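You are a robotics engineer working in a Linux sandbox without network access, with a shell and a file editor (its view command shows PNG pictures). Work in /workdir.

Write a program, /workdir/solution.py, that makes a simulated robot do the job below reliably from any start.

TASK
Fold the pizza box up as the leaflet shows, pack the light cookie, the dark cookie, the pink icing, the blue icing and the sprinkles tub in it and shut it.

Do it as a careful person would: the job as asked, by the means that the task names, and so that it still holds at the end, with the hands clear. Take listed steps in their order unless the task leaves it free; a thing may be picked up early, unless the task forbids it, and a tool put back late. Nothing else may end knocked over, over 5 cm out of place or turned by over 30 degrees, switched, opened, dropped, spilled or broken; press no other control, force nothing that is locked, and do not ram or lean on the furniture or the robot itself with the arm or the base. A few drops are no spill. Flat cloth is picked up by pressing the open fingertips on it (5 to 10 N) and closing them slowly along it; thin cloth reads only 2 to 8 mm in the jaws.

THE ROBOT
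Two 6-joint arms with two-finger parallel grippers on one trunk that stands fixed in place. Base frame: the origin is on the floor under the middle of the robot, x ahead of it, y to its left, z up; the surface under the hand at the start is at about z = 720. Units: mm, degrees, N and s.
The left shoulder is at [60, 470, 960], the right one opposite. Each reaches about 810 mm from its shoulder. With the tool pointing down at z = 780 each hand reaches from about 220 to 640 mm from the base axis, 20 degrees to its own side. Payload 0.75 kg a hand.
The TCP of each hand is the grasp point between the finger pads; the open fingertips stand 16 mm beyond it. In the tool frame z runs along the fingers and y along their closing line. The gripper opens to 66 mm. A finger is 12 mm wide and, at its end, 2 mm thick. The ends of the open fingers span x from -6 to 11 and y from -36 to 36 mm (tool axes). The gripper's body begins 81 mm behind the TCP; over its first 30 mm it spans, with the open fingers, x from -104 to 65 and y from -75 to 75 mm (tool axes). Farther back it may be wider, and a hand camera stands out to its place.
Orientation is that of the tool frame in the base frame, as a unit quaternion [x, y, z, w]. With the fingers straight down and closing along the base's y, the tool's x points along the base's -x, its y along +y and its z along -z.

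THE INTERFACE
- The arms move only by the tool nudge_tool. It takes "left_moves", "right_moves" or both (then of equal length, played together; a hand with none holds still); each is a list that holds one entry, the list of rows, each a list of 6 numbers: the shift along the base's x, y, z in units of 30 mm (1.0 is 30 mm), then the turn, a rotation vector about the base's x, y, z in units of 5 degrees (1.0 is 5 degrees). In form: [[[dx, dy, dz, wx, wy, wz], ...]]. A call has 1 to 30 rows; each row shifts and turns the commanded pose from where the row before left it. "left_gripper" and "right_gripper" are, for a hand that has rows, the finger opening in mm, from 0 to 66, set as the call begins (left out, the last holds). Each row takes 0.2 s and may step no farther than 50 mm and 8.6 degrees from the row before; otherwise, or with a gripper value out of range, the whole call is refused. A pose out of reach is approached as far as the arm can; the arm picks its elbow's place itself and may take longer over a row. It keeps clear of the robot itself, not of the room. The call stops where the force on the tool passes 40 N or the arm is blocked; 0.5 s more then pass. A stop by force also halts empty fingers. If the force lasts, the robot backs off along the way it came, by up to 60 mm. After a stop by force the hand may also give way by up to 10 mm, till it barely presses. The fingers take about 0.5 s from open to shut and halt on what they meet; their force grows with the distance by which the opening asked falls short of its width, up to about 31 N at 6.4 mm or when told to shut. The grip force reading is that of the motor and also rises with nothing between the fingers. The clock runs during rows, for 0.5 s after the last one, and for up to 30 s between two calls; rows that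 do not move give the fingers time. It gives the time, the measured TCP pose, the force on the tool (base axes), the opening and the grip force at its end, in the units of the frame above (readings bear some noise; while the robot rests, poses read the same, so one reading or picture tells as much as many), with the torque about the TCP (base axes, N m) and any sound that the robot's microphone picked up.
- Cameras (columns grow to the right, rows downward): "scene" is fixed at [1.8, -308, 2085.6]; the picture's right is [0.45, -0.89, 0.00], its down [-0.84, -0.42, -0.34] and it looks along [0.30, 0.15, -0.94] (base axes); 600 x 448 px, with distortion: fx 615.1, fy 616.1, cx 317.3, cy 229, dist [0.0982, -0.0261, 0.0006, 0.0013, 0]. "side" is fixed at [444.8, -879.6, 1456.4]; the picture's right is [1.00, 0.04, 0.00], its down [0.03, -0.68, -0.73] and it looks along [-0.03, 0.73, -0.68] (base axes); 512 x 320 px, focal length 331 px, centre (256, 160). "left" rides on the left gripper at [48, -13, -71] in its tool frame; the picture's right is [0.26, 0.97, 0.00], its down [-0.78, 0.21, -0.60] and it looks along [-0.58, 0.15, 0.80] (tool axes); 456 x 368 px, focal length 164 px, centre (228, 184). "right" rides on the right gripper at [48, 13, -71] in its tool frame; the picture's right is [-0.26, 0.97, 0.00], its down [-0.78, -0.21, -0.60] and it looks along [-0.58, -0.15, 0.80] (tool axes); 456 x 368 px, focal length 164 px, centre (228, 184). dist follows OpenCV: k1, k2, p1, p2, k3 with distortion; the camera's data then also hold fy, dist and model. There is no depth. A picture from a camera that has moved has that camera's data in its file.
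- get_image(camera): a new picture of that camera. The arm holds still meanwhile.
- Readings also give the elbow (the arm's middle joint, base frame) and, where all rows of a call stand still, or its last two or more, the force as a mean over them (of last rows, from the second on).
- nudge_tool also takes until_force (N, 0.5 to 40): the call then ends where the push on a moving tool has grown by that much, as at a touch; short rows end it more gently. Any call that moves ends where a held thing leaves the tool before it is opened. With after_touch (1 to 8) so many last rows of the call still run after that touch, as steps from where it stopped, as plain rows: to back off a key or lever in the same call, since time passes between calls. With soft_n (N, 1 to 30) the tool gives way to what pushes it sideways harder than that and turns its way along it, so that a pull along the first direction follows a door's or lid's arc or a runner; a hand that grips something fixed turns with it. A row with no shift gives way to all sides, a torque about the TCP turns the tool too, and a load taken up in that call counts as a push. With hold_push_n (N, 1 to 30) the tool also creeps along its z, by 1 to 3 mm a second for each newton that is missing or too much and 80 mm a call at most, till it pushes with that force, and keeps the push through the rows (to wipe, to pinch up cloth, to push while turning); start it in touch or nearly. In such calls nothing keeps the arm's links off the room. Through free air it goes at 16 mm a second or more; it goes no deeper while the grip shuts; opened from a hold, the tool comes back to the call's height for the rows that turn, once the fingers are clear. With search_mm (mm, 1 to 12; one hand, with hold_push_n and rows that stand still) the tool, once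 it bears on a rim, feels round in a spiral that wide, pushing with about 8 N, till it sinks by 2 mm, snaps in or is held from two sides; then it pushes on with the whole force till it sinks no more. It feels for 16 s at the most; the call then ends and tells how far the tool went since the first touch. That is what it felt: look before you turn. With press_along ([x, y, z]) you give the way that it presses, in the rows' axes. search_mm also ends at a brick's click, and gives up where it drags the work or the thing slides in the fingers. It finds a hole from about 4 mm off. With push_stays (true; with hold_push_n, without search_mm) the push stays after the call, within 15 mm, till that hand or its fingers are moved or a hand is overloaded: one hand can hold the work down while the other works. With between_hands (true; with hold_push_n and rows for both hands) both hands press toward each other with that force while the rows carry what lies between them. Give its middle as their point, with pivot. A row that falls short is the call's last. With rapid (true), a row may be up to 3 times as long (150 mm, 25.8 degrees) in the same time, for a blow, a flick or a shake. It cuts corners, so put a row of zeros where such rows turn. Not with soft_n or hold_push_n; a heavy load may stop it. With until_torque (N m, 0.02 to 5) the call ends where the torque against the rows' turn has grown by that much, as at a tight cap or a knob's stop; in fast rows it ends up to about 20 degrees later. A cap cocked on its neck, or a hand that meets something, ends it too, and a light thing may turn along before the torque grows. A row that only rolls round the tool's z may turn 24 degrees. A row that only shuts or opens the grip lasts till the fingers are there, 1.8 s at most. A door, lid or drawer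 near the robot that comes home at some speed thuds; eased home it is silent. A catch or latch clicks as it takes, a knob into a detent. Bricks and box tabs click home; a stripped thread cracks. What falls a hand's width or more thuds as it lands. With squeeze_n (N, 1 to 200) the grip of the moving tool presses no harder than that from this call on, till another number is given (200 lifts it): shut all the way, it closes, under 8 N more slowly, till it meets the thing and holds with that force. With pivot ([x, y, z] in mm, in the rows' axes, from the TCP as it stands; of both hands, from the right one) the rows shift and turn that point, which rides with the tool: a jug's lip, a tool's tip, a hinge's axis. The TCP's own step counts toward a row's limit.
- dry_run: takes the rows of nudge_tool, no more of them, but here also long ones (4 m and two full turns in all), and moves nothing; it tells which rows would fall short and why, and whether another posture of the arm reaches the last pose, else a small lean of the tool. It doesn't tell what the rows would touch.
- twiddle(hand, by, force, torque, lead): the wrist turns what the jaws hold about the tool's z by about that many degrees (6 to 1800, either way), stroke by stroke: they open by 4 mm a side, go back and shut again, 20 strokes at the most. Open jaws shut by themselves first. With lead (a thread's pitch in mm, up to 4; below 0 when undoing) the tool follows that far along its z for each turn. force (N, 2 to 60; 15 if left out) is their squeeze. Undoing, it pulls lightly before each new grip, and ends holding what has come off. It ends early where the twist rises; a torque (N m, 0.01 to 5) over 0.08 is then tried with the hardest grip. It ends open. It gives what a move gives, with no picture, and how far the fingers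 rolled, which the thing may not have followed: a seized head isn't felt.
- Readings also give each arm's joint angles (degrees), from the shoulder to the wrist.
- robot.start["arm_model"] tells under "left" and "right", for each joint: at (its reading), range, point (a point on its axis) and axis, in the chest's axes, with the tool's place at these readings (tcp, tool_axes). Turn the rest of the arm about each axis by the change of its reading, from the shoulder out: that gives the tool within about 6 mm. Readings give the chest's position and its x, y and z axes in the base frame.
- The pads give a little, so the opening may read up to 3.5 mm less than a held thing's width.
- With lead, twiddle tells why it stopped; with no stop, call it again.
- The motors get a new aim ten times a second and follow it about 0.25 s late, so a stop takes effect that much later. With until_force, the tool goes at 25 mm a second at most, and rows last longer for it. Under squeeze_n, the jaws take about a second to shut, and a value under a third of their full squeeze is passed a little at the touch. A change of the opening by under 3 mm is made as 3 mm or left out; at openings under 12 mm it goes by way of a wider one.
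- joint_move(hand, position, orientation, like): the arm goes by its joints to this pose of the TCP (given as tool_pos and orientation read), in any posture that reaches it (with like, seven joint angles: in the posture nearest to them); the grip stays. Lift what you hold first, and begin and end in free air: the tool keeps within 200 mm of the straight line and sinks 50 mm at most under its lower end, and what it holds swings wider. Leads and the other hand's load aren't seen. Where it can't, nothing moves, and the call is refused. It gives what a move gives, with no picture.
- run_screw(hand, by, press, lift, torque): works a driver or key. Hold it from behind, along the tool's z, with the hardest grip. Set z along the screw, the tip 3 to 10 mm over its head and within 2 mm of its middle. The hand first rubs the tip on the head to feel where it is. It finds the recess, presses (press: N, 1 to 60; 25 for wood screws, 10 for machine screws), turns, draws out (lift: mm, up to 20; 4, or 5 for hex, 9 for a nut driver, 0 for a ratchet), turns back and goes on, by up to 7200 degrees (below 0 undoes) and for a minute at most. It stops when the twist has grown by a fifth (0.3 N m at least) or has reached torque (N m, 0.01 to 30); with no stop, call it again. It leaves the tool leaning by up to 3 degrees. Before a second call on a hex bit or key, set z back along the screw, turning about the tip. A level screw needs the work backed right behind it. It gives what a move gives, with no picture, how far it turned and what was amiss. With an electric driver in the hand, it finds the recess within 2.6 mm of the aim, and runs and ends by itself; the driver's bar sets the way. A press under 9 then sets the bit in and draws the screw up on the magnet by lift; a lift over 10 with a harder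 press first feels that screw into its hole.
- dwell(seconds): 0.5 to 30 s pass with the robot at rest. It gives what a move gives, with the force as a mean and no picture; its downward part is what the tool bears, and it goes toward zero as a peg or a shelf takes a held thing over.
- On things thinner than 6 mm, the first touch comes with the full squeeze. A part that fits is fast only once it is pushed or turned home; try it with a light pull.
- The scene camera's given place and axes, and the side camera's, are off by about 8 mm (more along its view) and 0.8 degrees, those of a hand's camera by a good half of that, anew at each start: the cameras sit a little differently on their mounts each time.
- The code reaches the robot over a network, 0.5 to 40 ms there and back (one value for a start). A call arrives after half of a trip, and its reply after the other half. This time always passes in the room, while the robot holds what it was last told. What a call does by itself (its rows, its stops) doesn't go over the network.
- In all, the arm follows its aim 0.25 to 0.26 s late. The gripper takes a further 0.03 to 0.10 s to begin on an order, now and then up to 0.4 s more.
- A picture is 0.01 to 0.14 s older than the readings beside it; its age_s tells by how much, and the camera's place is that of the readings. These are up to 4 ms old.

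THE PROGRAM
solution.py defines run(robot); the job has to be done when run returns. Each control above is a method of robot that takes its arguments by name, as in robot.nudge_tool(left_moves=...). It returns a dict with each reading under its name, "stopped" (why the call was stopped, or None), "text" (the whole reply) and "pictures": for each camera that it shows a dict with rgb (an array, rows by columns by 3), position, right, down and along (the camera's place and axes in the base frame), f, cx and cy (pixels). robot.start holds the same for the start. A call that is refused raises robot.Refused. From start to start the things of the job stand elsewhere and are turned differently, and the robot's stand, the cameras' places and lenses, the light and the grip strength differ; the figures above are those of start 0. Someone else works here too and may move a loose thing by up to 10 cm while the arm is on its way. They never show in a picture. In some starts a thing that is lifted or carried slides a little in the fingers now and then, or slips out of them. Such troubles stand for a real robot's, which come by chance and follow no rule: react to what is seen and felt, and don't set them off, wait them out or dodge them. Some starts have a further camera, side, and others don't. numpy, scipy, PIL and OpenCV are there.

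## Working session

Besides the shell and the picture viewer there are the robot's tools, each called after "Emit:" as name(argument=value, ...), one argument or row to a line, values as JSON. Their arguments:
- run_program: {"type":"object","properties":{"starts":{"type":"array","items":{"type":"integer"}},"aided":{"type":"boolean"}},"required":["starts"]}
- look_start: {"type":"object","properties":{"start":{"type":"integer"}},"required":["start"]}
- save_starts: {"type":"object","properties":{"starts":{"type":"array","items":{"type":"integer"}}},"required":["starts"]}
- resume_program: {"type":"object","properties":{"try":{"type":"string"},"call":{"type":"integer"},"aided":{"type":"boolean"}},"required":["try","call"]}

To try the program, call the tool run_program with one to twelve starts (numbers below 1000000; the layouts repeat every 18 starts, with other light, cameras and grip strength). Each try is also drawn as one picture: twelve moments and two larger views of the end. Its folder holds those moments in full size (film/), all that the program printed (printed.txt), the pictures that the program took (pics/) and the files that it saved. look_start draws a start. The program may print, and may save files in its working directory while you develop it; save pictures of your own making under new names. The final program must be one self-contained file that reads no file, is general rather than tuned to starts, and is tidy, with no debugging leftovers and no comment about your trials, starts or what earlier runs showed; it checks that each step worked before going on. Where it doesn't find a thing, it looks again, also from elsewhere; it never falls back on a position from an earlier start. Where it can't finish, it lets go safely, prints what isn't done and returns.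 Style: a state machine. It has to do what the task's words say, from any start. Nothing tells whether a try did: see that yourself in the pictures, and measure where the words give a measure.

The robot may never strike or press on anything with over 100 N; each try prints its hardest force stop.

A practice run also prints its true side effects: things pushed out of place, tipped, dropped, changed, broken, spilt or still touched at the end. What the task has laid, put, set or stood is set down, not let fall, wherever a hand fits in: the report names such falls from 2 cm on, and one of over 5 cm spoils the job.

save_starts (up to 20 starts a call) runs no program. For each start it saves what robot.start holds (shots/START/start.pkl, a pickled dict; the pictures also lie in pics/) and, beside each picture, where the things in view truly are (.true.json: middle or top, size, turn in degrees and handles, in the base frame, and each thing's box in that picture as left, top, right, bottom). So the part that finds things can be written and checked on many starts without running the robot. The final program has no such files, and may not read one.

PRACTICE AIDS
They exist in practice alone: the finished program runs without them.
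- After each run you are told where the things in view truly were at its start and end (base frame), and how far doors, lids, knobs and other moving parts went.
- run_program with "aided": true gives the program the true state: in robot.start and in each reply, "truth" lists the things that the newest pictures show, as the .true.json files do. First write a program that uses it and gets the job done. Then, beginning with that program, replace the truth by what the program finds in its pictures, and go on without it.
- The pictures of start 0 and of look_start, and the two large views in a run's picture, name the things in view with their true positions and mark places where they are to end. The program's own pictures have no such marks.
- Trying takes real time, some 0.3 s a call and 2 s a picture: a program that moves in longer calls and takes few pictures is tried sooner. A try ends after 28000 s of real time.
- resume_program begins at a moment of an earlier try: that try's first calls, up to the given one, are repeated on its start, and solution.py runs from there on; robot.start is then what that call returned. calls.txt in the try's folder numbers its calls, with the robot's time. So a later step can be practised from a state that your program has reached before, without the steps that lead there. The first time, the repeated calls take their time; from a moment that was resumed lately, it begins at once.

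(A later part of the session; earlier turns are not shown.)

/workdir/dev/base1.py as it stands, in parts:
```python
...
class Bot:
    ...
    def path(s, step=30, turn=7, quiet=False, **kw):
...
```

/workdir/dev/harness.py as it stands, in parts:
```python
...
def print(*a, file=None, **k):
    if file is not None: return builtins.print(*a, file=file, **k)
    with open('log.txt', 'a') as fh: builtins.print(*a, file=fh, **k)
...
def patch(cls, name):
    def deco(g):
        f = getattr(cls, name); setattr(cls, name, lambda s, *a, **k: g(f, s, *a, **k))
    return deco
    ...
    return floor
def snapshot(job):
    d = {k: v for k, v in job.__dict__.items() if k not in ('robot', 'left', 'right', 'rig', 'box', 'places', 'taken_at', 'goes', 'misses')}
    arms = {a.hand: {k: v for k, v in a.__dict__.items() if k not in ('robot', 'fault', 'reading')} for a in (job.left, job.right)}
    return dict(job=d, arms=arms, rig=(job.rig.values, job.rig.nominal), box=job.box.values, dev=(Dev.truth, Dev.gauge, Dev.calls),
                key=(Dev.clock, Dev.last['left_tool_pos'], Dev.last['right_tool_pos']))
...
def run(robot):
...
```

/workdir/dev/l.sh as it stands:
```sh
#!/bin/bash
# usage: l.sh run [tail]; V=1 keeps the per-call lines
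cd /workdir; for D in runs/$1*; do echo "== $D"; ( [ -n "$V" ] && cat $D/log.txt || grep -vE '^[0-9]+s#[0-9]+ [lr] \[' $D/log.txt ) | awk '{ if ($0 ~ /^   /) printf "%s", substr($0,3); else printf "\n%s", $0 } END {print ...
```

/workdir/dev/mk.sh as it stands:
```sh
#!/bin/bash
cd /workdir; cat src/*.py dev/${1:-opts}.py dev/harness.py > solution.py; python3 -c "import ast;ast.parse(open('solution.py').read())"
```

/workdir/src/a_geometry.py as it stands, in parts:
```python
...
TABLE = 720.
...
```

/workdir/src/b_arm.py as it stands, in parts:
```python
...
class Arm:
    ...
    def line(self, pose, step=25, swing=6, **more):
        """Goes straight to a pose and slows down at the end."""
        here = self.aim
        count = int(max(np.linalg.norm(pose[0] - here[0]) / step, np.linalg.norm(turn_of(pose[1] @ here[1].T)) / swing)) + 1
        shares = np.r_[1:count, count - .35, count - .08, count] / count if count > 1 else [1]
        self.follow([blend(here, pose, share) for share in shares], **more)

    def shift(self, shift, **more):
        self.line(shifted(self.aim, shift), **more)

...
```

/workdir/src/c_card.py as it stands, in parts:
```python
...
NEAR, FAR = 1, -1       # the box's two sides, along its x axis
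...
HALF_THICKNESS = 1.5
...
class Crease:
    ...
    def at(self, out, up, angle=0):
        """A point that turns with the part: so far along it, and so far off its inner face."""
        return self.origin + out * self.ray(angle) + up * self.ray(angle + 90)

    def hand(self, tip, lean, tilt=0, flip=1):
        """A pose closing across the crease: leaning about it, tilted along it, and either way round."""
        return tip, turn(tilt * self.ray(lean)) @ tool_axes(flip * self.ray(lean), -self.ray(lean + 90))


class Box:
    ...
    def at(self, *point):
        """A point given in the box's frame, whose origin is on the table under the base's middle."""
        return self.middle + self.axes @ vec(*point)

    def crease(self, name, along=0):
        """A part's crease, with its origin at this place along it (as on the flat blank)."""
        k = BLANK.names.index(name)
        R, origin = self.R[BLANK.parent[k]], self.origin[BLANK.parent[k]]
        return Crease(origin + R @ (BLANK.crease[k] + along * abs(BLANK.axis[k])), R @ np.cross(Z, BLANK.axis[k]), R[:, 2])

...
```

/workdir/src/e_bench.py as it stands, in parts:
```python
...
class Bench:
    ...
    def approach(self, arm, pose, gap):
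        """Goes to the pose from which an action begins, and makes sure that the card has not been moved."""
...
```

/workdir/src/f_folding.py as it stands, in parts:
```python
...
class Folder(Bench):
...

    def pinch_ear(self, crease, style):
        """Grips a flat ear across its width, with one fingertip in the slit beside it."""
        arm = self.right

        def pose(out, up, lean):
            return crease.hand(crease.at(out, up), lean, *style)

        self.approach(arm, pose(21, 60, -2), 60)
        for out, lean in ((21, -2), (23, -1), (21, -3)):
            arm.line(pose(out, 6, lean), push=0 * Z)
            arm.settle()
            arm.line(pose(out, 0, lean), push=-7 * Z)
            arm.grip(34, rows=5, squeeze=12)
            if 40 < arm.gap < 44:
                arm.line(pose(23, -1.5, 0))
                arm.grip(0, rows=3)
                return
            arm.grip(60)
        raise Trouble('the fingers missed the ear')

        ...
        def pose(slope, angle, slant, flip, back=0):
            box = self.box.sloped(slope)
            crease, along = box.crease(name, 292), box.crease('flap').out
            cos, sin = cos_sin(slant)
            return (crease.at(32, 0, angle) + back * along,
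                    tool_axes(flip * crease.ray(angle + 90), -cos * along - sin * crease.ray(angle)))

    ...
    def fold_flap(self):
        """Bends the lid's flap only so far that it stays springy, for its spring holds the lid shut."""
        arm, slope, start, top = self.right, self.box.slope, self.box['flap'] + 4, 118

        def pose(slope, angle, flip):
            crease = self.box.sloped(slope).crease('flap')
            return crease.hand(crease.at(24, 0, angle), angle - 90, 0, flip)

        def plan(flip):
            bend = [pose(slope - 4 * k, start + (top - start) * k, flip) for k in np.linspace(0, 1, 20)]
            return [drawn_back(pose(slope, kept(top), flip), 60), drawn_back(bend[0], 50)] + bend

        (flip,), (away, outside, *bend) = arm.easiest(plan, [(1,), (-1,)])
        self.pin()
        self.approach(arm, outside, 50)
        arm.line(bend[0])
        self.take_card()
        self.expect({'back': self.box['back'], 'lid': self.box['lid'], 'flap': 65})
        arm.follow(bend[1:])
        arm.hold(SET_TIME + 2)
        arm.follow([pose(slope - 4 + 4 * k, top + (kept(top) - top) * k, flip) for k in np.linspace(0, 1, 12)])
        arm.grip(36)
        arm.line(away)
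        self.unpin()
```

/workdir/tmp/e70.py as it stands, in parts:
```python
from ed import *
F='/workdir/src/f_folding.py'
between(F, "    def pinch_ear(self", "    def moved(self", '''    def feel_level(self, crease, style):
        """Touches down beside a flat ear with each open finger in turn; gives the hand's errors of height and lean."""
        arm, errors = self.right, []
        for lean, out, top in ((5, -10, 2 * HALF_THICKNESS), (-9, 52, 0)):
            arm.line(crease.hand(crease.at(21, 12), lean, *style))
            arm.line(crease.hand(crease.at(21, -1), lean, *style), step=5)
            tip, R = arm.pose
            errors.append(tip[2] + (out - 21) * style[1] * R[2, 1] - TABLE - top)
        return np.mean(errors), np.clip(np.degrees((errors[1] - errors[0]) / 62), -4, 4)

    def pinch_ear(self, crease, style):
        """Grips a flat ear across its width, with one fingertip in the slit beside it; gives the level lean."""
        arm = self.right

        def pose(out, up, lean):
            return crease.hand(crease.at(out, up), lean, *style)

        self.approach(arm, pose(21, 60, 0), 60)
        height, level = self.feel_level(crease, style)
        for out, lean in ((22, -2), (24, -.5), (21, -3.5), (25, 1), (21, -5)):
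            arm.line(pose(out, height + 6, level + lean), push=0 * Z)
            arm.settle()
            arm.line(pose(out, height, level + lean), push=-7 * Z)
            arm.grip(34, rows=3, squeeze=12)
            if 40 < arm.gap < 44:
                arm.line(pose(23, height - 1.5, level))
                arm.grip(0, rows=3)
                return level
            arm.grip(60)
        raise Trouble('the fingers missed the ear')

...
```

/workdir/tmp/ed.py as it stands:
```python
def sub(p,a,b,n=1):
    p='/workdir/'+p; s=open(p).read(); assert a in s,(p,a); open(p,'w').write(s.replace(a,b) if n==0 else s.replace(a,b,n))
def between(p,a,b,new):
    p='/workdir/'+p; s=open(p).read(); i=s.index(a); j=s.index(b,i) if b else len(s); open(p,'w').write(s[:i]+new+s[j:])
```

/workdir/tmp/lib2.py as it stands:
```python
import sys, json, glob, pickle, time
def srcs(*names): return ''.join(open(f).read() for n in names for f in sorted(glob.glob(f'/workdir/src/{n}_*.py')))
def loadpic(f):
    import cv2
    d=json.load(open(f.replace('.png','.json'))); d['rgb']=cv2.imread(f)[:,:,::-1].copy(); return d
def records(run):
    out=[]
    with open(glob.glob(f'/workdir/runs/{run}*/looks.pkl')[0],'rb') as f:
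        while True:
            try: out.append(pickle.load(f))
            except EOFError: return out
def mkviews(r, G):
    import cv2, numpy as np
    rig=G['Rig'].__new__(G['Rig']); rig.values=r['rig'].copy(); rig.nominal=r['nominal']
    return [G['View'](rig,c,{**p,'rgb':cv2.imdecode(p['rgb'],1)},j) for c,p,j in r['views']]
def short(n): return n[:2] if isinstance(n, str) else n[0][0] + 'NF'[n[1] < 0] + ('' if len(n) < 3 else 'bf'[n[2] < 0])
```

```bash
cd /workdir/tmp; sed -i "s#'/workdir/src/#'src/#; s/arm.line(pose(out, height, level + lean), push=-7 \* Z)/arm.line(pose(out, height - 1, level + lean), push=-7 * Z)/; s/pose(23, height - 1.5, level)/pose(23, height - 2.5, level)/" e70.py; python3 e70.py && cd .. && cat tmp/dry.py | head -120
```

```text
"""Kinematic dry run: no physics, the card does what is expected."""
from lib2 import *
exec(''.join(open(f).read() for f in sorted(glob.glob('/workdir/src/*.py'))))
np.set_printoptions(suppress=True,precision=0,linewidth=200)
start=pickle.load(open('/workdir/shots/13/start.pkl','rb'))
class R0: start=start; Refused=KeyError
ST=dict(m=99,low=99,calls=0,x=0); W={}
def track_(s):
    ST['m']=min(ST['m'],s.margin(s.aim)); ST['low']=min(ST['low'],(hull(s.aim)[2:,2]-HULL[2:,3]).min()-TABLE); ST['x']=max(ST['x'],(hull(s.aim)[:,0]+HULL[:,3]).max())
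Arm.joints=property(lambda s:s.__dict__.get('q',np.delete(start[s.hand+'_joint angles'],2)*JOINT_SIGN[s.hand]))
Arm.gap=property(lambda s:s.__dict__.get('g',66))
def send(s,rows,gap=None,squeeze=200):
    ST['calls']+=1; s.clicks+=1
    if gap is not None: s.g={4:52.,6:40.}.get(squeeze) or {0:2.,34:42.}.get(gap,gap)
def jump(s,pose): s.q=s.solve(pose); s.command=links(s.hand,s.feed())[0]; ST['calls']+=1; track_(s)
_rows=Arm.rows
def rows(s): track_(s); return _rows(s)
Arm.send=send; Arm.jump=jump; Arm.hold=lambda s,t:None; Arm.rows=rows
Bench.view=lambda s,c:None; agreement=lambda *a:1.; support=lambda b,v:-abs(b.values-W['job'].box.values).sum()
find_thing=lambda v,t,m,h,floor=4:vec(*W[t.name][:2],TABLE+floor); find_tray=lambda v:W['tray']
_tr=Job.transfer
def tr(s,arm,thing,goal,a,b):
    _tr(s,arm,thing,goal,a,b); W[thing.name]=goal; ST['note']=f"{arm.hand[0].upper()}{'' if s.in_box(goal,0) else goal[:2]} t{np.degrees(np.arccos(-a[2,2])):.0f}"
Job.transfer=tr
def track(b,*a):
    return b.with_angles({'back':17}) if b['back']==20 else b
L=pickle.load(open('/workdir/tmp/layouts.pkl','rb'))
FOLDED={**{e:88 for e in EARS},('side',1):89,('side',-1):89,'front':90,'ridge':82,'inner':97,'back':18,'lid':-2,('wing',1):90,('wing',-1):90,'flap':68}
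def dry(st,place=None,state='sides',angles={},loud=True,fault=0):
    T=L[st]; W.update({t.name:np.array(T[t.name]['centre']) for t in THINGS}); b=T['pizza box']
    c=np.mean([W[t.name][:2] for t in THINGS],0); yaw=T['pink icing']['yaw']; u=turn(yaw*Z)[:2,:2]; c=c+u@vec(0,8.7)
    W['tray']=np.array([c+u@vec(85*i,135*j) for i,j in((1,1),(1,-1),(-1,-1),(-1,1))],np.float32)
    J=W['job']=Job(R0); J.rig.values[:24]=fault; J.tray=W['tray']; J.box=Box.flat(*(place or (*b['centre'][:2],b['yaw']%360))).with_angles(angles); J.state=state
    for a in (J.left,J.right): a.jump(PARKED[a.hand])
    for n in 'move_blank move_box lift_side stand_side fold_ear tip_over raise_front roll_front lock_front level_ridge fold_wing fold_flap pack shut_lid press_lid'.split():
        def g(*a,_f=getattr(J,n),_n=n):
            ST.update(m=99,low=99,x=0,note='')
            try: out=_f(*a)
            except Trouble as e: ST.setdefault('bad',Counter())[_n,type(e).__name__[0],str(a[0])[:16] if a else '']+=1; raise
            if loud: print(f"{_n[:6]}{ST['note'] or [int(x) for x in (a[0][:2] if 'move' in _n else a)]} m{ST['m']:.0f}"+f" z{ST['low']:.0f} x{ST['x']:.0f}"*(loud>1),end='; ')
            return out
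        setattr(J,n,g)
    ST['calls']=0; t0=time.time(); print(st,round(W['tray'][:,1].min()),end=' '); J.run(); print('->',J.state,ST['calls'],dict(ST.pop('bad',{})))
if __name__=='__main__':
    if len(sys.argv)==1: dry(15,loud=2)
    elif sys.argv[1]=='pack':
        for st in L: dry(st,(402,-215,187),'packing',FOLDED)
    elif sys.argv[1]=='mc':
        rng=np.random.default_rng(int(sys.argv[2]))
        for st in list(L)*2: dry(st,loud=False,fault=rng.normal(size=24)*Rig.DOUBT[:24]*.9)
    else:
        for st in L: dry(st,loud=False)
```

```bash
cd /workdir; cat > dev/opts.py <<'EOF'


USE_TRUTH, EXTRA, STOP_AT = True, False, None
LOUD = 'move_blank move_box lift_side stand_side fold_ear tip_over raise_front roll_front lock_front seat_tabs level_ridge fold_wing fold_flap transfer shut_lid press_lid'.split()
VERBOSE = {'shut_lid': ('scene', 'back', 'lid', 'flap', ('wing', NEAR), ('wing', FAR)), 'transfer': True, 'lift_side': True,
           'lock_front': True}
def MAIN(job):
    job.run()
EOF
python3 - <<'EOF'
import sys; sys.path.insert(0,'/workdir/tmp')
from ed import *
sub('dev/harness.py', "def snapshot(job):", '''@patch(Job, 'feel_level')
def _(f, s, *a):
    out = f(s, *a); print('   level', np.round(out, 1)); return out
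def snapshot(job):''')
EOF
cd tmp; python3 dry.py | uniq | cut -c1-900; timeout 500 python3 dry.py all | uniq | cut -c1-200; cd ..; dev/mk.sh
```

```text
15 -106 lift_s[1] m4 z15 x494; move_b[405, -331] m26 z71 x558; stand_[1] m10 z-11 x559; lift_s[-1] m-1 z15 x659; stand_[-1] m17 z-11 x619; move_b[412, -385] m29 z90 x596; fold_e[1, -1] m14 z93 x483; fold_e[-1, -1] m24 z95 x587; fold_e[1, 1] m14 z93 x505; fold_e[-1, 1] m27 z95 x615; tip_ov[-1] m19 z9 x469; raise_[] m13 z1 x504; roll_f[] m23 z28 x547; lock_f[] m25 z81 x531; level_[] m31 z99 x529; tip_ov[1] m21 z7 x523; move_b[365, -231] m29 z90 x596; fold_w[-1] m10 z17 x553; move_b[405, -227] m22 z69 x592; fold_w[1] m12 z12 x534; move_b[402, -223] m23 z69 x592; move_b[417, -231] m21 z69 x604; move_b[387, -220] m21 z69 x604; fold_f[] m6 z-7 x525; move_b[390, -260] m24 z90 x574; packR t14 m11 z55 x529; packR t0 m16 z70 x529; packR t26 m11 z37 x532; packR t14 m16 z55 x529; packR t26 m9 z37 x563; move_b[370, -217] m26 z90 x574; shut_l[] m11 z-8 x504; press_[] m34 z99 x495; -> done 473 {('stand
0 70 -> done 473 {('fold_flap', 'U', ''): 3}
1 82 -> done 473 {('fold_flap', 'U', ''): 3}
2 -35 -> done 473 {('fold_flap', 'U', ''): 3}
3 8 -> done 515 {('fold_flap', 'U', ''): 3}
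4 1 -> done 473 {('fold_flap', 'U', ''): 3}
5 -41 -> done 515 {('fold_flap', 'U', ''): 3}
6 -58 -> done 501 {('fold_flap', 'U', ''): 3}
7 -30 -> done 473 {('fold_flap', 'U', ''): 3}
8 71 -> done 473 {('fold_flap', 'U', ''): 3}
9 20 -> done 487 {('fold_flap', 'U', ''): 3}
10 49 -> done 473 {('fold_flap', 'U', ''): 3}
11 -30 -> done 473 {('fold_flap', 'U', ''): 3}
12 -2 -> done 515 {('fold_flap', 'U', ''): 3}
13 125 -> done 473 {('fold_flap', 'U', ''): 3}
14 -57 -> done 473 {('fold_flap', 'U', ''): 3}
15 -106 -> done 473 {('stand_side', 'U', '1'): 1, ('fold_flap', 'U', ''): 3}
16 12 -> done 473 {('fold_flap', 'U', ''): 3}
17 44 -> done 473 {('fold_flap', 'U', ''): 3}
```

```bash
cd /workdir/tmp; python3 - <<'EOF'
from ed import *
F='src/f_folding.py'
between(F, "    def feel_level(self", "    def pinch_ear(self", '''    def feel_level(self, crease, style):
        """Touches the flat card inside a crease with each open finger in turn; gives the errors of height and lean."""
        arm, errors = self.right, []
        for finger in (-1, 1):
            arm.line(crease.hand(crease.at(-39, 12), -5 * finger, *style))
            arm.line(crease.hand(crease.at(-39, -1), -5 * finger, *style), step=5)
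            tip, R = arm.pose
            errors.append(tip[2] + 31 * finger * style[1] * R[2, 1] - TABLE - 2 * HALF_THICKNESS)
        arm.shift(15 * Z)
        return np.mean(errors), np.clip(np.degrees((errors[1] - errors[0]) / 62), -3, 3)

''')
sub(F, "self.approach(arm, pose(21, 60, 0), 60)", "self.approach(arm, pose(-39, 60, 0), 60)")
sub(F, "self.box['flap'] + 4, 118", "max(self.box['flap'], 0) + 4, 118")
EOF
python3 dry.py | uniq | cut -c1-400; timeout 500 python3 dry.py mc 1 | uniq | cut -c1-200; cd ..; dev/mk.sh
```

```text
15 -106 lift_s[1] m9 z17 x492; move_b[405, -331] m26 z71 x558; stand_[1] m10 z-11 x559; lift_s[-1] m5 z17 x648; stand_[-1] m17 z-11 x619; move_b[412, -385] m29 z90 x596; fold_e[1, -1] m14 z93 x483; fold_e[-1, -1] m24 z95 x587; fold_e[1, 1] m14 z93 x505; fold_e[-1, 1] m27 z95 x615; tip_ov[-1] m19 z9 x469; raise_[] m13 z1 x504; roll_f[] m23 z28 x547; lock_f[] m25 z81 x531; level_[] m31 z99 x529; tip
0 70 -> done 451 {}
1 82 -> done 459 {('fold_flap', 'U', ''): 1}
2 -35 -> done 451 {}
3 8 -> done 493 {}
4 1 -> done 451 {}
5 -41 -> done 493 {}
6 -58 -> done 479 {}
7 -30 -> done 451 {}
8 71 -> done 451 {}
9 20 -> done 465 {}
10 49 -> done 450 {}
11 -30 -> done 451 {}
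12 -2 -> done 493 {}
13 125 -> done 451 {}
14 -57 -> done 451 {}
15 -106 -> done 436 {('stand_side', 'U', '1'): 1}
16 12 -> done 451 {}
17 44 -> done 466 {}
0 70 -> done 451 {}
1 82 -> done 451 {}
2 -35 -> done 450 {}
3 8 -> done 501 {('fold_flap', 'U', ''): 1}
4 1 -> done 450 {}
5 -41 -> done 493 {}
6 -58 -> done 479 {}
7 -30 -> done 473 {('fold_flap', 'U', ''): 1}
8 71 -> done 459 {('fold_flap', 'U', ''): 1}
9 20 -> done 486 {('fold_flap', 'U', ''): 1}
10 49 -> done 475 {('fold_wing', 'U', '-1'): 3}
11 -30 -> done 451 {}
12 -2 -> done 493 {}
13 125 -> done 451 {}
14 -57 -> done 451 {}
15 -106 -> done 444 {('stand_side', 'U', '1'): 1, ('fold_flap', 'U', ''): 1}
16 12 -> done 451 {}
17 44 -> done 451 {}
```

Emit:
run_program(
  starts=[13,11,6,3],
  aided=true,
)

```text
start 13: the program ran to its end; ended at 745 s after 490 calls; force stops 3, the hardest at 40 N; side effects: none; picture: runs/064_start13/film.png
truly, at the start (base frame, mm): pizza box middle [358.0, -161.0, 721.0], turned -180.0 degrees; light cookie middle [331.0, 256.0, 732.0], turned -92.0 degrees; pizza box inside top [358.0, -163.0, 723.0], turned -180.0 degrees; dark cookie middle [341.0, 179.0, 732.0], turned -72.0 degrees; pink icing middle [418.0, 253.0, 735.0], turned -92.0 degrees; blue icing middle [426.0, 176.0, 735.0], turned -92.0 degrees; sprinkles tub middle [500.0, 212.0, 735.0], turned -92.0 degrees; pizza box right front ear middle [242.0, -39.0, 721.0], turned to -0.0 degrees (shut 90.0, open 0.0); pizza box front wall middle [358.0, -40.0, 721.0], turned to -0.0 degrees (shut 90.0, open 0.0); pizza box wall top middle [358.0, -13.0, 721.0], turned to -0.0 degrees (shut 90.0, open 0.0); pizza box inner wall middle [358.0, 14.0, 721.0], turned to 0.0 degrees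 (shut 90.0, open 0.0); pizza box right side middle [243.0, -162.0, 721.0], turned to 0.0 degrees (shut 90.0, open 0.0); teal party tray middle [412.0, 215.0, 725.0], turned -92.0 degrees; pizza box left front ear middle [473.0, -38.0, 721.0], turned to -0.0 degrees (shut 90.0, open 0.0); pizza box left side middle [474.0, -161.0, 721.0], turned to 0.0 degrees (shut 90.0, open 0.0); pizza box right back ear middle [243.0, -282.0, 721.0], turned to 0.0 degrees (shut 90.0, open 0.0)
truly, at the end (base frame, mm): pizza box middle [421.0, -339.0, 722.0], turned 167.0 degrees; light cookie middle [331.0, 256.0, 732.0], turned -92.0 degrees; pizza box inside top [421.0, -341.0, 723.0], turned 167.0 degrees; dark cookie middle [341.0, 179.0, 732.0], turned -72.0 degrees; pink icing middle [418.0, 253.0, 735.0], turned -92.0 degrees; blue icing middle [426.0, 176.0, 735.0], turned -92.0 degrees; sprinkles tub middle [500.0, 212.0, 735.0], turned -92.0 degrees; pizza box lid flap middle [343.0, -678.0, 722.0], turned to 0.1 degrees (shut 90.0, open 0.0); pizza box left lid wing middle [470.0, -596.0, 722.0], turned to 0.3 degrees (shut 90.0, open 0.0); pizza box lid middle [368.0, -569.0, 721.0], turned to 0.1 degrees (shut 90.0, open 0.0); teal party tray middle [412.0, 215.0, 725.0], turned -92.0 degrees; pizza box right lid wing middle [264.0, -549.0, 722.0], turned to 0.4 degrees (shut 90.0, open 0.0); pizza box left back ear middle [488.0, -478.0, 745.0], turned to 0.0 degrees (shut 90.0, open 0.0); pizza box back wall middle [394.0, -457.0, 722.0], turned to -0.1 degrees (shut 90.0, open 0.0); pizza box right back ear middle [301.0, -435.0, 745.0], turned to -1.0 degrees (shut 90.0, open 0.0); pizza box left side middle [515.0, -361.0, 745.0], turned to 78.2 degrees (shut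 90.0, open 0.0)
truly, parts that move: pizza box right front ear turns from 90 (shut) to 0 (open) degrees: -0 at the start, -10.5 to 1 on the way, -0.9 at the end; pizza box front wall turns from 90 (shut) to 0 (open) degrees: -0 at the start, -1.5 to 1.7 on the way, 0 at the end; pizza box wall top turns from 90 (shut) to 0 (open) degrees: -0 at the start, -0 to 1.2 on the way, 0.3 at the end; pizza box inner wall turns from 90 (shut) to 0 (open) degrees: 0 at the start, -0.5 to 0.2 on the way, -0.3 at the end; pizza box right side turns from 90 (shut) to 0 (open) degrees: 0 at the start, 0 to 139.6 on the way, 81 at the end; pizza box left front ear turns from 90 (shut) to 0 (open) degrees: -0 at the start, -9.5 to 2.3 on the way, -0 at the end; pizza box left side turns from 90 (shut) to 0 (open) degrees: 0 at the start, 0 to 139.2 on the way, 78.2 at the end; pizza box right back ear turns from 90 (shut) to 0 (open) degrees: 0 at the start, -10.5 to 0 on the way, -1 at the end

start 11: the program ran to its end; ended at 1300 s after 899 calls; force stops 1, the hardest at 40 N; side effects: kit tray was pushed out of place; picture: runs/064_start11/film.png
truly, at the start (base frame, mm): pizza box middle [306.0, -295.0, 721.0], turned 175.0 degrees; light cookie middle [283.0, 93.0, 732.0], turned -90.0 degrees; pizza box inside top [306.0, -297.0, 723.0], turned 175.0 degrees; dark cookie middle [295.0, 17.0, 732.0], turned -70.0 degrees; pink icing middle [370.0, 93.0, 735.0], turned -90.0 degrees; blue icing middle [380.0, 17.0, 735.0], turned -90.0 degrees; sprinkles tub middle [453.0, 55.0, 735.0], turned -90.0 degrees; teal party tray middle [365.0, 55.0, 725.0], turned -90.0 degrees; pizza box left side middle [422.0, -306.0, 721.0], turned to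 0.0 degrees (shut 90.0, open 0.0); pizza box left back ear middle [411.0, -425.0, 721.0], turned to 0.0 degrees (shut 90.0, open 0.0); pizza box back wall middle [296.0, -416.0, 721.0], turned to -0.0 degrees (shut 90.0, open 0.0); pizza box left front ear middle [432.0, -184.0, 721.0], turned to -0.0 degrees (shut 90.0, open 0.0); pizza box inner wall middle [322.0, -121.0, 721.0], turned to 0.0 degrees (shut 90.0, open 0.0); pizza box front wall middle [317.0, -175.0, 721.0], turned to -0.0 degrees (shut 90.0, open 0.0); pizza box wall top middle [320.0, -148.0, 721.0], turned to -0.0 degrees (shut 90.0, open 0.0); pizza box right side middle [191.0, -285.0, 721.0], turned to 0.0 degrees (shut 90.0, open 0.0)
truly, at the end (base frame, mm): pizza box middle [320.0, -106.0, 721.0], turned 153.0 degrees; light cookie middle [273.0, -125.0, 731.0], turned -120.0 degrees; pizza box inside top [319.0, -107.0, 723.0], turned 153.0 degrees; dark cookie middle [303.0, -55.0, 731.0], turned -56.0 degrees; pink icing middle [347.0, -168.0, 734.0], turned 153.0 degrees; blue icing middle [347.0, -115.0, 734.0], turned -70.0 degrees; sprinkles tub middle [377.0, -84.0, 734.0], turned -85.0 degrees; teal party tray middle [353.0, 109.0, 725.0], turned -95.0 degrees; lighting board middle [535.0, 565.0, 767.0], turned -180.0 degrees; pizza box right front ear middle [307.0, 6.0, 745.0], turned to 89.6 degrees (shut 90.0, open 0.0); pizza box wall top middle [363.0, -22.0, 770.0], turned to 86.9 degrees (shut 90.0, open 0.0); pizza box front wall middle [364.0, -19.0, 746.0], turned to 89.4 degrees (shut 90.0, open 0.0); pizza box left lid wing middle [338.0, -263.0, 853.0], turned to 88.0 degrees (shut 90.0, open 0.0); pizza box inner wall middle [361.0, -26.0, 746.0], turned to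 92.3 degrees (shut 90.0, open 0.0)
truly, parts that move: pizza box left side turns from 90 (shut) to 0 (open) degrees: 0 at the start, 0 to 139.2 on the way, 89.1 at the end; pizza box left back ear turns from 90 (shut) to 0 (open) degrees: 0 at the start, -9.9 to 150.2 on the way, 88.7 at the end; pizza box back wall turns from 90 (shut) to 0 (open) degrees: -0 at the start, -2 to 90.6 on the way, 45.7 at the end; pizza box left front ear turns from 90 (shut) to 0 (open) degrees: -0 at the start, -9.9 to 144.9 on the way, 89.6 at the end; pizza box inner wall turns from 90 (shut) to 0 (open) degrees: 0 at the start, 0 to 108.3 on the way, 92.3 at the end; pizza box front wall turns from 90 (shut) to 0 (open) degrees: -0 at the start, -2 to 91.4 on the way, 89.4 at the end; pizza box wall top turns from 90 (shut) to 0 (open) degrees: -0 at the start, -0 to 98.4 on the way, 86.9 at the end; pizza box right side turns from 90 (shut) to 0 (open) degrees: 0 at the start, 0 to 142.2 on the way, 90.1 at the end

start 6: the program ran to its end; ended at 1336 s after 913 calls; force stops 0; side effects: none; picture: runs/064_start6/film.png
truly, at the start (base frame, mm): pizza box middle [516.0, -304.0, 721.0], turned -171.0 degrees; light cookie middle [567.0, 25.0, 732.0], turned 100.0 degrees; pizza box inside top [516.0, -305.0, 723.0], turned -171.0 degrees; dark cookie middle [543.0, 98.0, 732.0], turned 120.0 degrees; pink icing middle [481.0, 11.0, 735.0], turned 100.0 degrees; blue icing middle [459.0, 84.0, 735.0], turned 100.0 degrees; sprinkles tub middle [393.0, 35.0, 735.0], turned 100.0 degrees; pizza box right front ear middle [382.0, -202.0, 721.0], turned to -0.0 degrees (shut 90.0, open 0.0); pizza box right side middle [402.0, -323.0, 721.0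], turned to 0.0 degrees (shut 90.0, open 0.0); pizza box front wall middle [496.0, -184.0, 721.0], turned to -0.0 degrees (shut 90.0, open 0.0); pizza box wall top middle [491.0, -157.0, 721.0], turned to -0.0 degrees (shut 90.0, open 0.0); pizza box inner wall middle [487.0, -131.0, 721.0], turned to 0.0 degrees (shut 90.0, open 0.0); pizza box right back ear middle [422.0, -441.0, 721.0], turned to 0.0 degrees (shut 90.0, open 0.0); lighting board middle [585.0, 565.0, 767.0], turned -180.0 degrees; pizza box left front ear middle [610.0, -164.0, 721.0], turned to -0.0 degrees (shut 90.0, open 0.0); pizza box back wall middle [536.0, -423.0, 721.0], turned to -0.0 degrees (shut 90.0, open 0.0)
truly, at the end (base frame, mm): pizza box middle [372.0, -167.0, 721.0], turned -177.0 degrees; light cookie middle [337.0, -211.0, 731.0], turned 8.0 degrees; pizza box inside top [372.0, -168.0, 723.0], turned -177.0 degrees; dark cookie middle [330.0, -134.0, 731.0], turned -43.0 degrees; pink icing middle [420.0, -212.0, 734.0], turned 10.0 degrees; blue icing middle [397.0, -167.0, 734.0], turned 11.0 degrees; sprinkles tub middle [410.0, -125.0, 734.0], turned 147.0 degrees; lighting board middle [585.0, 565.0, 767.0], turned -180.0 degrees; teal party tray middle [484.0, 52.0, 725.0], turned 99.0 degrees
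truly, parts that move: pizza box right front ear turns from 90 (shut) to 0 (open) degrees: -0 at the start, -21.9 to 152.4 on the way, 89.6 at the end; pizza box right side turns from 90 (shut) to 0 (open) degrees: 0 at the start, 0 to 145.6 on the way, 89.6 at the end; pizza box front wall turns from 90 (shut) to 0 (open) degrees: -0 at the start, -1.3 to 90.6 on the way, 89.4 at the end; pizza box wall top turns from 90 (shut) to 0 (open) degrees: -0 at the start, -0 to 98.1 on the way, 91.8 at the end; pizza box inner wall turns from 90 (shut) to 0 (open) degrees: 0 at the start, 0 to 108.4 on the way, 87.3 at the end; pizza box right back ear turns from 90 (shut) to 0 (open) degrees: 0 at the start, -22.3 to 151.2 on the way, 89.4 at the end; pizza box left front ear turns from 90 (shut) to 0 (open) degrees: -0 at the start, -22.2 to 150.1 on the way, 89.6 at the end; pizza box back wall turns from 90 (shut) to 0 (open) degrees: -0 at the start, -1.3 to 87.5 on the way, 87.5 at the end

start 3: the program ran to its end; ended at 476 s after 333 calls; force stops 0; side effects: none; picture: runs/064_start3/film.png
truly, at the start (base frame, mm): pizza box middle [413.0, -246.0, 721.0], turned 165.0 degrees; light cookie middle [524.0, 62.0, 732.0], turned 82.0 degrees; pizza box inside top [413.0, -248.0, 723.0], turned 165.0 degrees; dark cookie middle [523.0, 139.0, 732.0], turned 102.0 degrees; pink icing middle [438.0, 74.0, 735.0], turned 82.0 degrees; blue icing middle [439.0, 151.0, 735.0], turned 82.0 degrees; sprinkles tub middle [361.0, 123.0, 735.0], turned 82.0 degrees; pizza box left side middle [525.0, -275.0, 721.0], turned to 0.0 degrees (shut 90.0, open 0.0); pizza box back wall middle [382.0, -363.0, 721.0], turned to -0.0 degrees (shut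 90.0, open 0.0); pizza box left back ear middle [494.0, -392.0, 721.0], turned to 0.0 degrees (shut 90.0, open 0.0); pizza box front wall middle [444.0, -129.0, 721.0], turned to -0.0 degrees (shut 90.0, open 0.0); pizza box left front ear middle [556.0, -157.0, 721.0], turned to -0.0 degrees (shut 90.0, open 0.0); pizza box right side middle [301.0, -217.0, 721.0], turned to 0.0 degrees (shut 90.0, open 0.0); pizza box wall top middle [451.0, -103.0, 721.0], turned to -0.0 degrees (shut 90.0, open 0.0); teal party tray middle [448.0, 111.0, 725.0], turned 82.0 degrees; pizza box right back ear middle [271.0, -333.0, 721.0], turned to 0.0 degrees (shut 90.0, open 0.0)
truly, at the end (base frame, mm): pizza box middle [350.0, -309.0, 722.0], turned 163.0 degrees; light cookie middle [524.0, 62.0, 732.0], turned 82.0 degrees; pizza box inside top [349.0, -311.0, 723.0], turned 163.0 degrees; dark cookie middle [523.0, 139.0, 732.0], turned 102.0 degrees; pink icing middle [438.0, 74.0, 735.0], turned 82.0 degrees; blue icing middle [439.0, 151.0, 735.0], turned 82.0 degrees; sprinkles tub middle [361.0, 123.0, 735.0], turned 82.0 degrees; pizza box left lid wing middle [383.0, -569.0, 722.0], turned to 0.2 degrees (shut 90.0, open 0.0); pizza box lid flap middle [250.0, -642.0, 722.0], turned to 0.1 degrees (shut 90.0, open 0.0); pizza box lid middle [282.0, -535.0, 721.0], turned to 0.0 degrees (shut 90.0, open 0.0); pizza box left back ear middle [422.0, -456.0, 735.0], turned to 0.1 degrees (shut 90.0, open 0.0); pizza box back wall middle [315.0, -425.0, 722.0], turned to -0.0 degrees (shut 90.0, open 0.0); teal party tray middle [448.0, 111.0, 725.0], turned 82.0 degrees; pizza box right lid wing middle [180.0, -508.0, 722.0], turned to 0.2 degrees (shut 90.0, open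 0.0); lighting board middle [535.0, 615.0, 767.0], turned -180.0 degrees; pizza box right back ear middle [224.0, -397.0, 745.0], turned to -1.0 degrees (shut 90.0, open 0.0)
truly, parts that move: pizza box left side turns from 90 (shut) to 0 (open) degrees: 0 at the start, 0 to 74.6 on the way, 34 at the end; pizza box back wall turns from 90 (shut) to 0 (open) degrees: -0 at the start, -0.4 to 0.1 on the way, -0 at the end; pizza box left back ear turns from 90 (shut) to 0 (open) degrees: 0 at the start, 0 to 0.1 on the way, 0.1 at the end; pizza box front wall turns from 90 (shut) to 0 (open) degrees: -0 at the start, -0.3 to 3 on the way, 0 at the end; pizza box left front ear turns from 90 (shut) to 0 (open) degrees: -0 at the start, -6.7 to 2.5 on the way, 0.7 at the end; pizza box right side turns from 90 (shut) to 0 (open) degrees: 0 at the start, 0 to 140.9 on the way, 83.2 at the end; pizza box wall top turns from 90 (shut) to 0 (open) degrees: -0 at the start, -0 to 0.4 on the way, 0.3 at the end; pizza box right back ear turns from 90 (shut) to 0 (open) degrees: 0 at the start, -13.2 to 0 on the way, -1 at the end
```

```bash
cd /workdir; dev/l.sh 064_start6 120 | cut -c1-170; V=1 dev/l.sh 064_start6 900 | awk '/shut_lid/{p=1} p' | cut -c1-150 | head -60
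```

```text
== runs/064_start6

#81 survey [516.9 -304 189.4] [1.1 -0.2 -0.1] longer -0.6 m[3 1 0]
#83 move_blank [405 -325 162] m[32 0 4]
#93 lift_side 1 level [1.5 0.8] m[5 10 1] sN=45(-2) eNf=-1(+1)
#132 stand_side 1
sides: the fingers missed the card m[16 -5 -2] sN=45(-2) eNf=-1(-0) eNb=0(+0)
#152 move_blank [405 -325 162] m[22 -4 -3]
#162 stand_side 1 m[-4 5 0] sN=86(-7) eNf=-9(-2) eNb=-9(-4)
#184 lift_side -1 level [0.5 -0.3] m[2 4 -2] sF=46(+0) eFf=1(-1)
#224 stand_side -1 m[18 -1 -1] sF=86(-1) eFf=-10(+2) eFb=-10(+0)
#246 move_box [412 -385 187] m[1 1 0]
#256 fold_ear 1 -1 m[2 2 1] sN=87(+1) eNf=90(+0)
#280 fold_ear -1 -1 m[4 -4 2] sF=86(-0) eFf=89(+4)
#304 fold_ear 1 1 m[-6 3 1] sN=87(+0) eNb=90(+1)
#328 fold_ear -1 1 m[7 8 -4] sF=86(-1) eFb=89(+0)
#352 tip_over -1 m[-1 0 -1] fr=26(-0)
#371 raise_front m[-2 -1 0] fr=50(+2)
#390 roll_front m[3 -8 0] fr=52(+1) ri=57(-6) in=20(+6)
#416 lock_front
#427 STOP 1 slip
#430 STOP 1 slip
#436 heard: click, click m[2 -1 0] fr=90(+2) ri=80(-1) in=99(+13) eNf=90(-6) eFf=90(-6)
#446 level_ridge m[-1 -2 0]
#454 tip_over 1 m[4 -4 -3] ba=18(-0)
#473 move_box [365 -222 167] m[1 -1 0]
#483 fold_wing -1 m[11 5 -3] ba=18(+1) li=-2(-1) fl=-15(-3) wF=89(-3)
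#510 move_box [405 -205 190] m[1 2 0] ri=89(-8) in=90(+8)
#520 fold_wing 1 m[-2 1 0] ba=18(+1) li=-2(-2) fl=-20(-0) wN=90(-1)
#547 fold_flap m[-3 6 0] ba=18(+1) li=-2(-2) fl=69(-1) things lie[-2 0] dae[-2 0] pie[1 2] ble[1 3] spe[1 2]
#573 move_box [390 -260 183] m[1 -1 0] things lie[-2 0] dae[-2 0] pie[1 2] ble[1 3] spe[1 2]
#584 transfer left light cookie [280 5 720] took tilt 35 gap 52.1 off [3.3 3.4] z 13.7 m[0 -1 0] things lie[-2 -1] dae[-2 0] pie[0 2] ble[1 2] spe[0 2]
#618 transfer right light cookie [357.3 -303 723] took tilt 0 gap 49.9 off [1.2 -1.9] z 8.3 m[0 0 0] things li[38 41]e[-2 1] dae[-2 0] pie[0 2] ble[1 2] spe[0 2]
#638 transfer left dark cookie [280 5 720] took tilt 26 gap 52.0 off [7.6 1] z 12.7 m[0 0 0] things li[38 41]e[-2 1] dae[-2 -1] pie[1 1] ble[1 2] spe[1 2]
#672 transfer right dark cookie [353.9 -226.8 723] took tilt 0 gap 53.3 off [-0.8 -2.3] z 9.3 m[1 0 0] things li[37 42]e[-1 0] da[38 -36]e[-1 0] pie[1 1] ble[1 2] spe[1 2
#700 transfer right pink icing [441.9 -310.5 723] took tilt 35 gap 41.4 off [-6.7 -0.1] z 17.7 m[0 0 0] things li[37 42]e[-1 0] da[38 -36]e[-1 0] pi[-48 47]e[1 1] ble[1 3
#735 transfer right blue icing [421.6 -261.3 723] took tilt 35 gap 41.5 off [-3.8 -1.9] z 13.6 m[0 0 0] things li[37 42]e[-1 0] da[38 -36]e[-1 0] pi[-48 47]e[1 1] bl[-28 
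#778 transfer right sprinkles tub [437.3 -210.5 723] took tilt 26 gap 41.2 off [-6.7 -0.9] z 13.6 m[10 5 -2] things li[39 42]e[-2 0] da[40 -36]e[-1 0] pi[-47 46]e[1 1] bl
#812 move_box [370 -163 183] m[1 -3 0]
#822 shut_lid m[2 -1 0] ba=87(-0) li=93(+0) fl=87(-29)
#898 press_lid m[0 -1 0] ba=88(-0) li=95(-0)
#913 end done cpu 86
#822 shut_lid
#824 l [-4 -499 268] e [2 -3 3] F [-1 -1 2] g 0.0 0.0 25.1 ba=18? li=-2 fl=69 wN=90 wF=89 d[0 -1 0] t0
#828 l [0 -90 52] e [0 2 2] F [9 -11 8] g 0.0 25.5 ba=18? li=-2? fl=69? wN=90? wF=89? d[2 -2 0] t0
#830 l [0 -89 52] e [0 3 2] F [4 -5 9] g 0.0 25.4 ba=18? li=-2? fl=69? wN=90? wF=89? d[2 -2 0] t0
#832 r [1 516 231] e [2 1 1] F [-10 6 -1] g 30.0 29.8 0.1 ba=18? li=-2? fl=69? wN=90? wF=89? d[2 -2 0] t0
#836 r [0 309 31] e [0 0 0] F [-9 7 -5] g 29.8 0.1 ba=18? li=-2 fl=69 wN=90 wF=89 d[2 -2 0] t0
#838 r [-1 12 105] e [-1 1 9] F [10 7 4] g 29.8 0.0 ba=18? li=58 fl=69 wN=90 wF=89 d[2 -2 0] t0
#840 r [-1 11 97] e [-1 -1 1] F [11 8 5] g 29.8 0.2 ba=18? li=62 fl=69 wN=90 wF=89 d[2 -2 0] t0
#842 r [-1 11 96] e [-1 -1 0] F [11 8 7] g 0.0 0.0 26.0 ba=18? li=63 fl=69 wN=90 wF=89 d[3 -1 0] t0
#844 r [-7 27 88] e [-7 -8 12] F [9 4 15] g 0.0 25.8 ba=18? li=70 fl=59 wN=90 wF=89 d[3 -1 0] t0
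#846 r [-6 38 85] e [-6 -5 10] F [-13 -9 6] g 15.0 15.5 1.2 ba=84 li=70 fl=59 wN=90? wF=89 d[3 -1 0] t0
#848 r [-6 45 83] e [-6 -4 10] F [-13 -9 5] g 30.0 31.0 1.3 ba=84 li=70 fl=59 wN=90? wF=89 d[3 -1 0] t0
#850 r [-4 55 79] e [-4 -2 8] F [-9 -6 3] g 45.0 45.1 0.0 ba=85 li=70 fl=65 wN=90? wF=89? d[3 -1 0] t0
#852 r [-4 62 78] e [-4 -2 7] F [-7 -5 2] g 60.0 60.2 0.5 ba=87 li=67 fl=70 wN=90? wF=89? d[3 0 0] t0
#854 r [-4 63 70] e [-4 -1 6] F [3 2 19] g 60.3 0.9 ba=85 li=72 fl=70 wN=90? wF=89? d[3 0 0] t0
#856 r [-4 63 70] e [-4 -1 6] F [-6 1 21] g 60.7 1.9 ba=85 li=72 fl=70 wN=90? wF=89? d[3 0 0] t0
#858 l [0 -92 52] e [0 0 -1] F [-5 10 -10] g 0.0 25.8 ba=85 li=72 fl=70 wN=90? wF=89? d[3 0 0] t0
#860 l [2 -115 65] e [0 1 0] F [-11 16 -7] g 0.0 25.9 ba=85 li=75 fl=70 wN=90? wF=89? d[3 0 0] t0
#862 l [1 -135 92] e [1 0 0] F [-9 15 -8] g 0.0 26.1 ba=85 li=75 fl=70 wN=90? wF=89 d[3 0 0] t0
#864 l [-1 -119 80] e [-1 1 2] F [8 -13 4] g 0.0 25.4 ba=85 li=75 fl=70 wN=90? wF=89? d[3 0 0] t0
#866 l [1 -98 66] e [1 2 0] F [10 -16 4] g 0.0 26.1 ba=85 li=76 fl=73 wN=90? wF=89? d[3 0 0] t0
#868 l [0 -82 56] e [0 1 1] F [9 -16 6] g 0.0 25.7 ba=85 li=77 fl=100 wN=90? wF=89? d[3 0 0] t0
#870 l [1 -81 55] e [1 2 0] F [-13 17 -9] g 0.0 25.9 ba=86 li=76 fl=101 wN=90? wF=89? d[3 0 0] t0
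#872 l [1 -81 55] e [1 2 0] F [-9 17 -9] g 0.0 25.8 ba=86 li=76 fl=100 wN=90? wF=89? d[3 0 0] t0
#874 l [1 -83 55] e [1 0 0] F [-11 17 -8] g 0.0 25.3 ba=86 li=77 fl=98 wN=90? wF=89? d[3 0 0] t0
#876 r [-2 63 63] e [-2 1 2] F [9 7 10] g 60.3 0.5 ba=86 li=78 fl=98 wN=90? wF=89? d[3 0 0] t0
#878 r [-1 62 60] e [-1 0 1] F [9 7 11] g 60.0 0.0 ba=86 li=82 fl=102 wN=90? wF=89? d[3 0 0] t0
#880 r [-2 61 57] e [-2 0 1] F [11 9 12] g 60.0 0.0 ba=87 li=85 fl=104 wN=90? wF=89? d[3 0 0] t0
#882 r [-2 61 55] e [-2 0 1] F [11 8 12] g 60.0 0.1 ba=87 li=88 fl=105 wN=90? wF=89? d[3 0 0] t0
#884 l [8 -123 112] e [-1 0 0] F [-9 16 -7] g 0.0 25.7 ba=87 li=88 fl=90 wN=90? wF=88 d[3 0 0] t0
#886 r [-2 60 52] e [-2 0 1] F [8 6 10] g 60.0 0.1 ba=87 li=92 fl=87 wN=90? wF=88 d[3 0 0] t0
#889 r [-1 60 122] e [-1 0 1] F [2 3 -9] g 60.1 0.0 ba=87 li=93 fl=87 wN=90? wF=88? d[2 -1 0] t0 m[2 -1 0] ba=87(-0) li=93(+0) fl=87(-29)
#898 press_lid m[0 -1 0] ba=88(-0) li=95(-0)
#913 end done cpu 86
```

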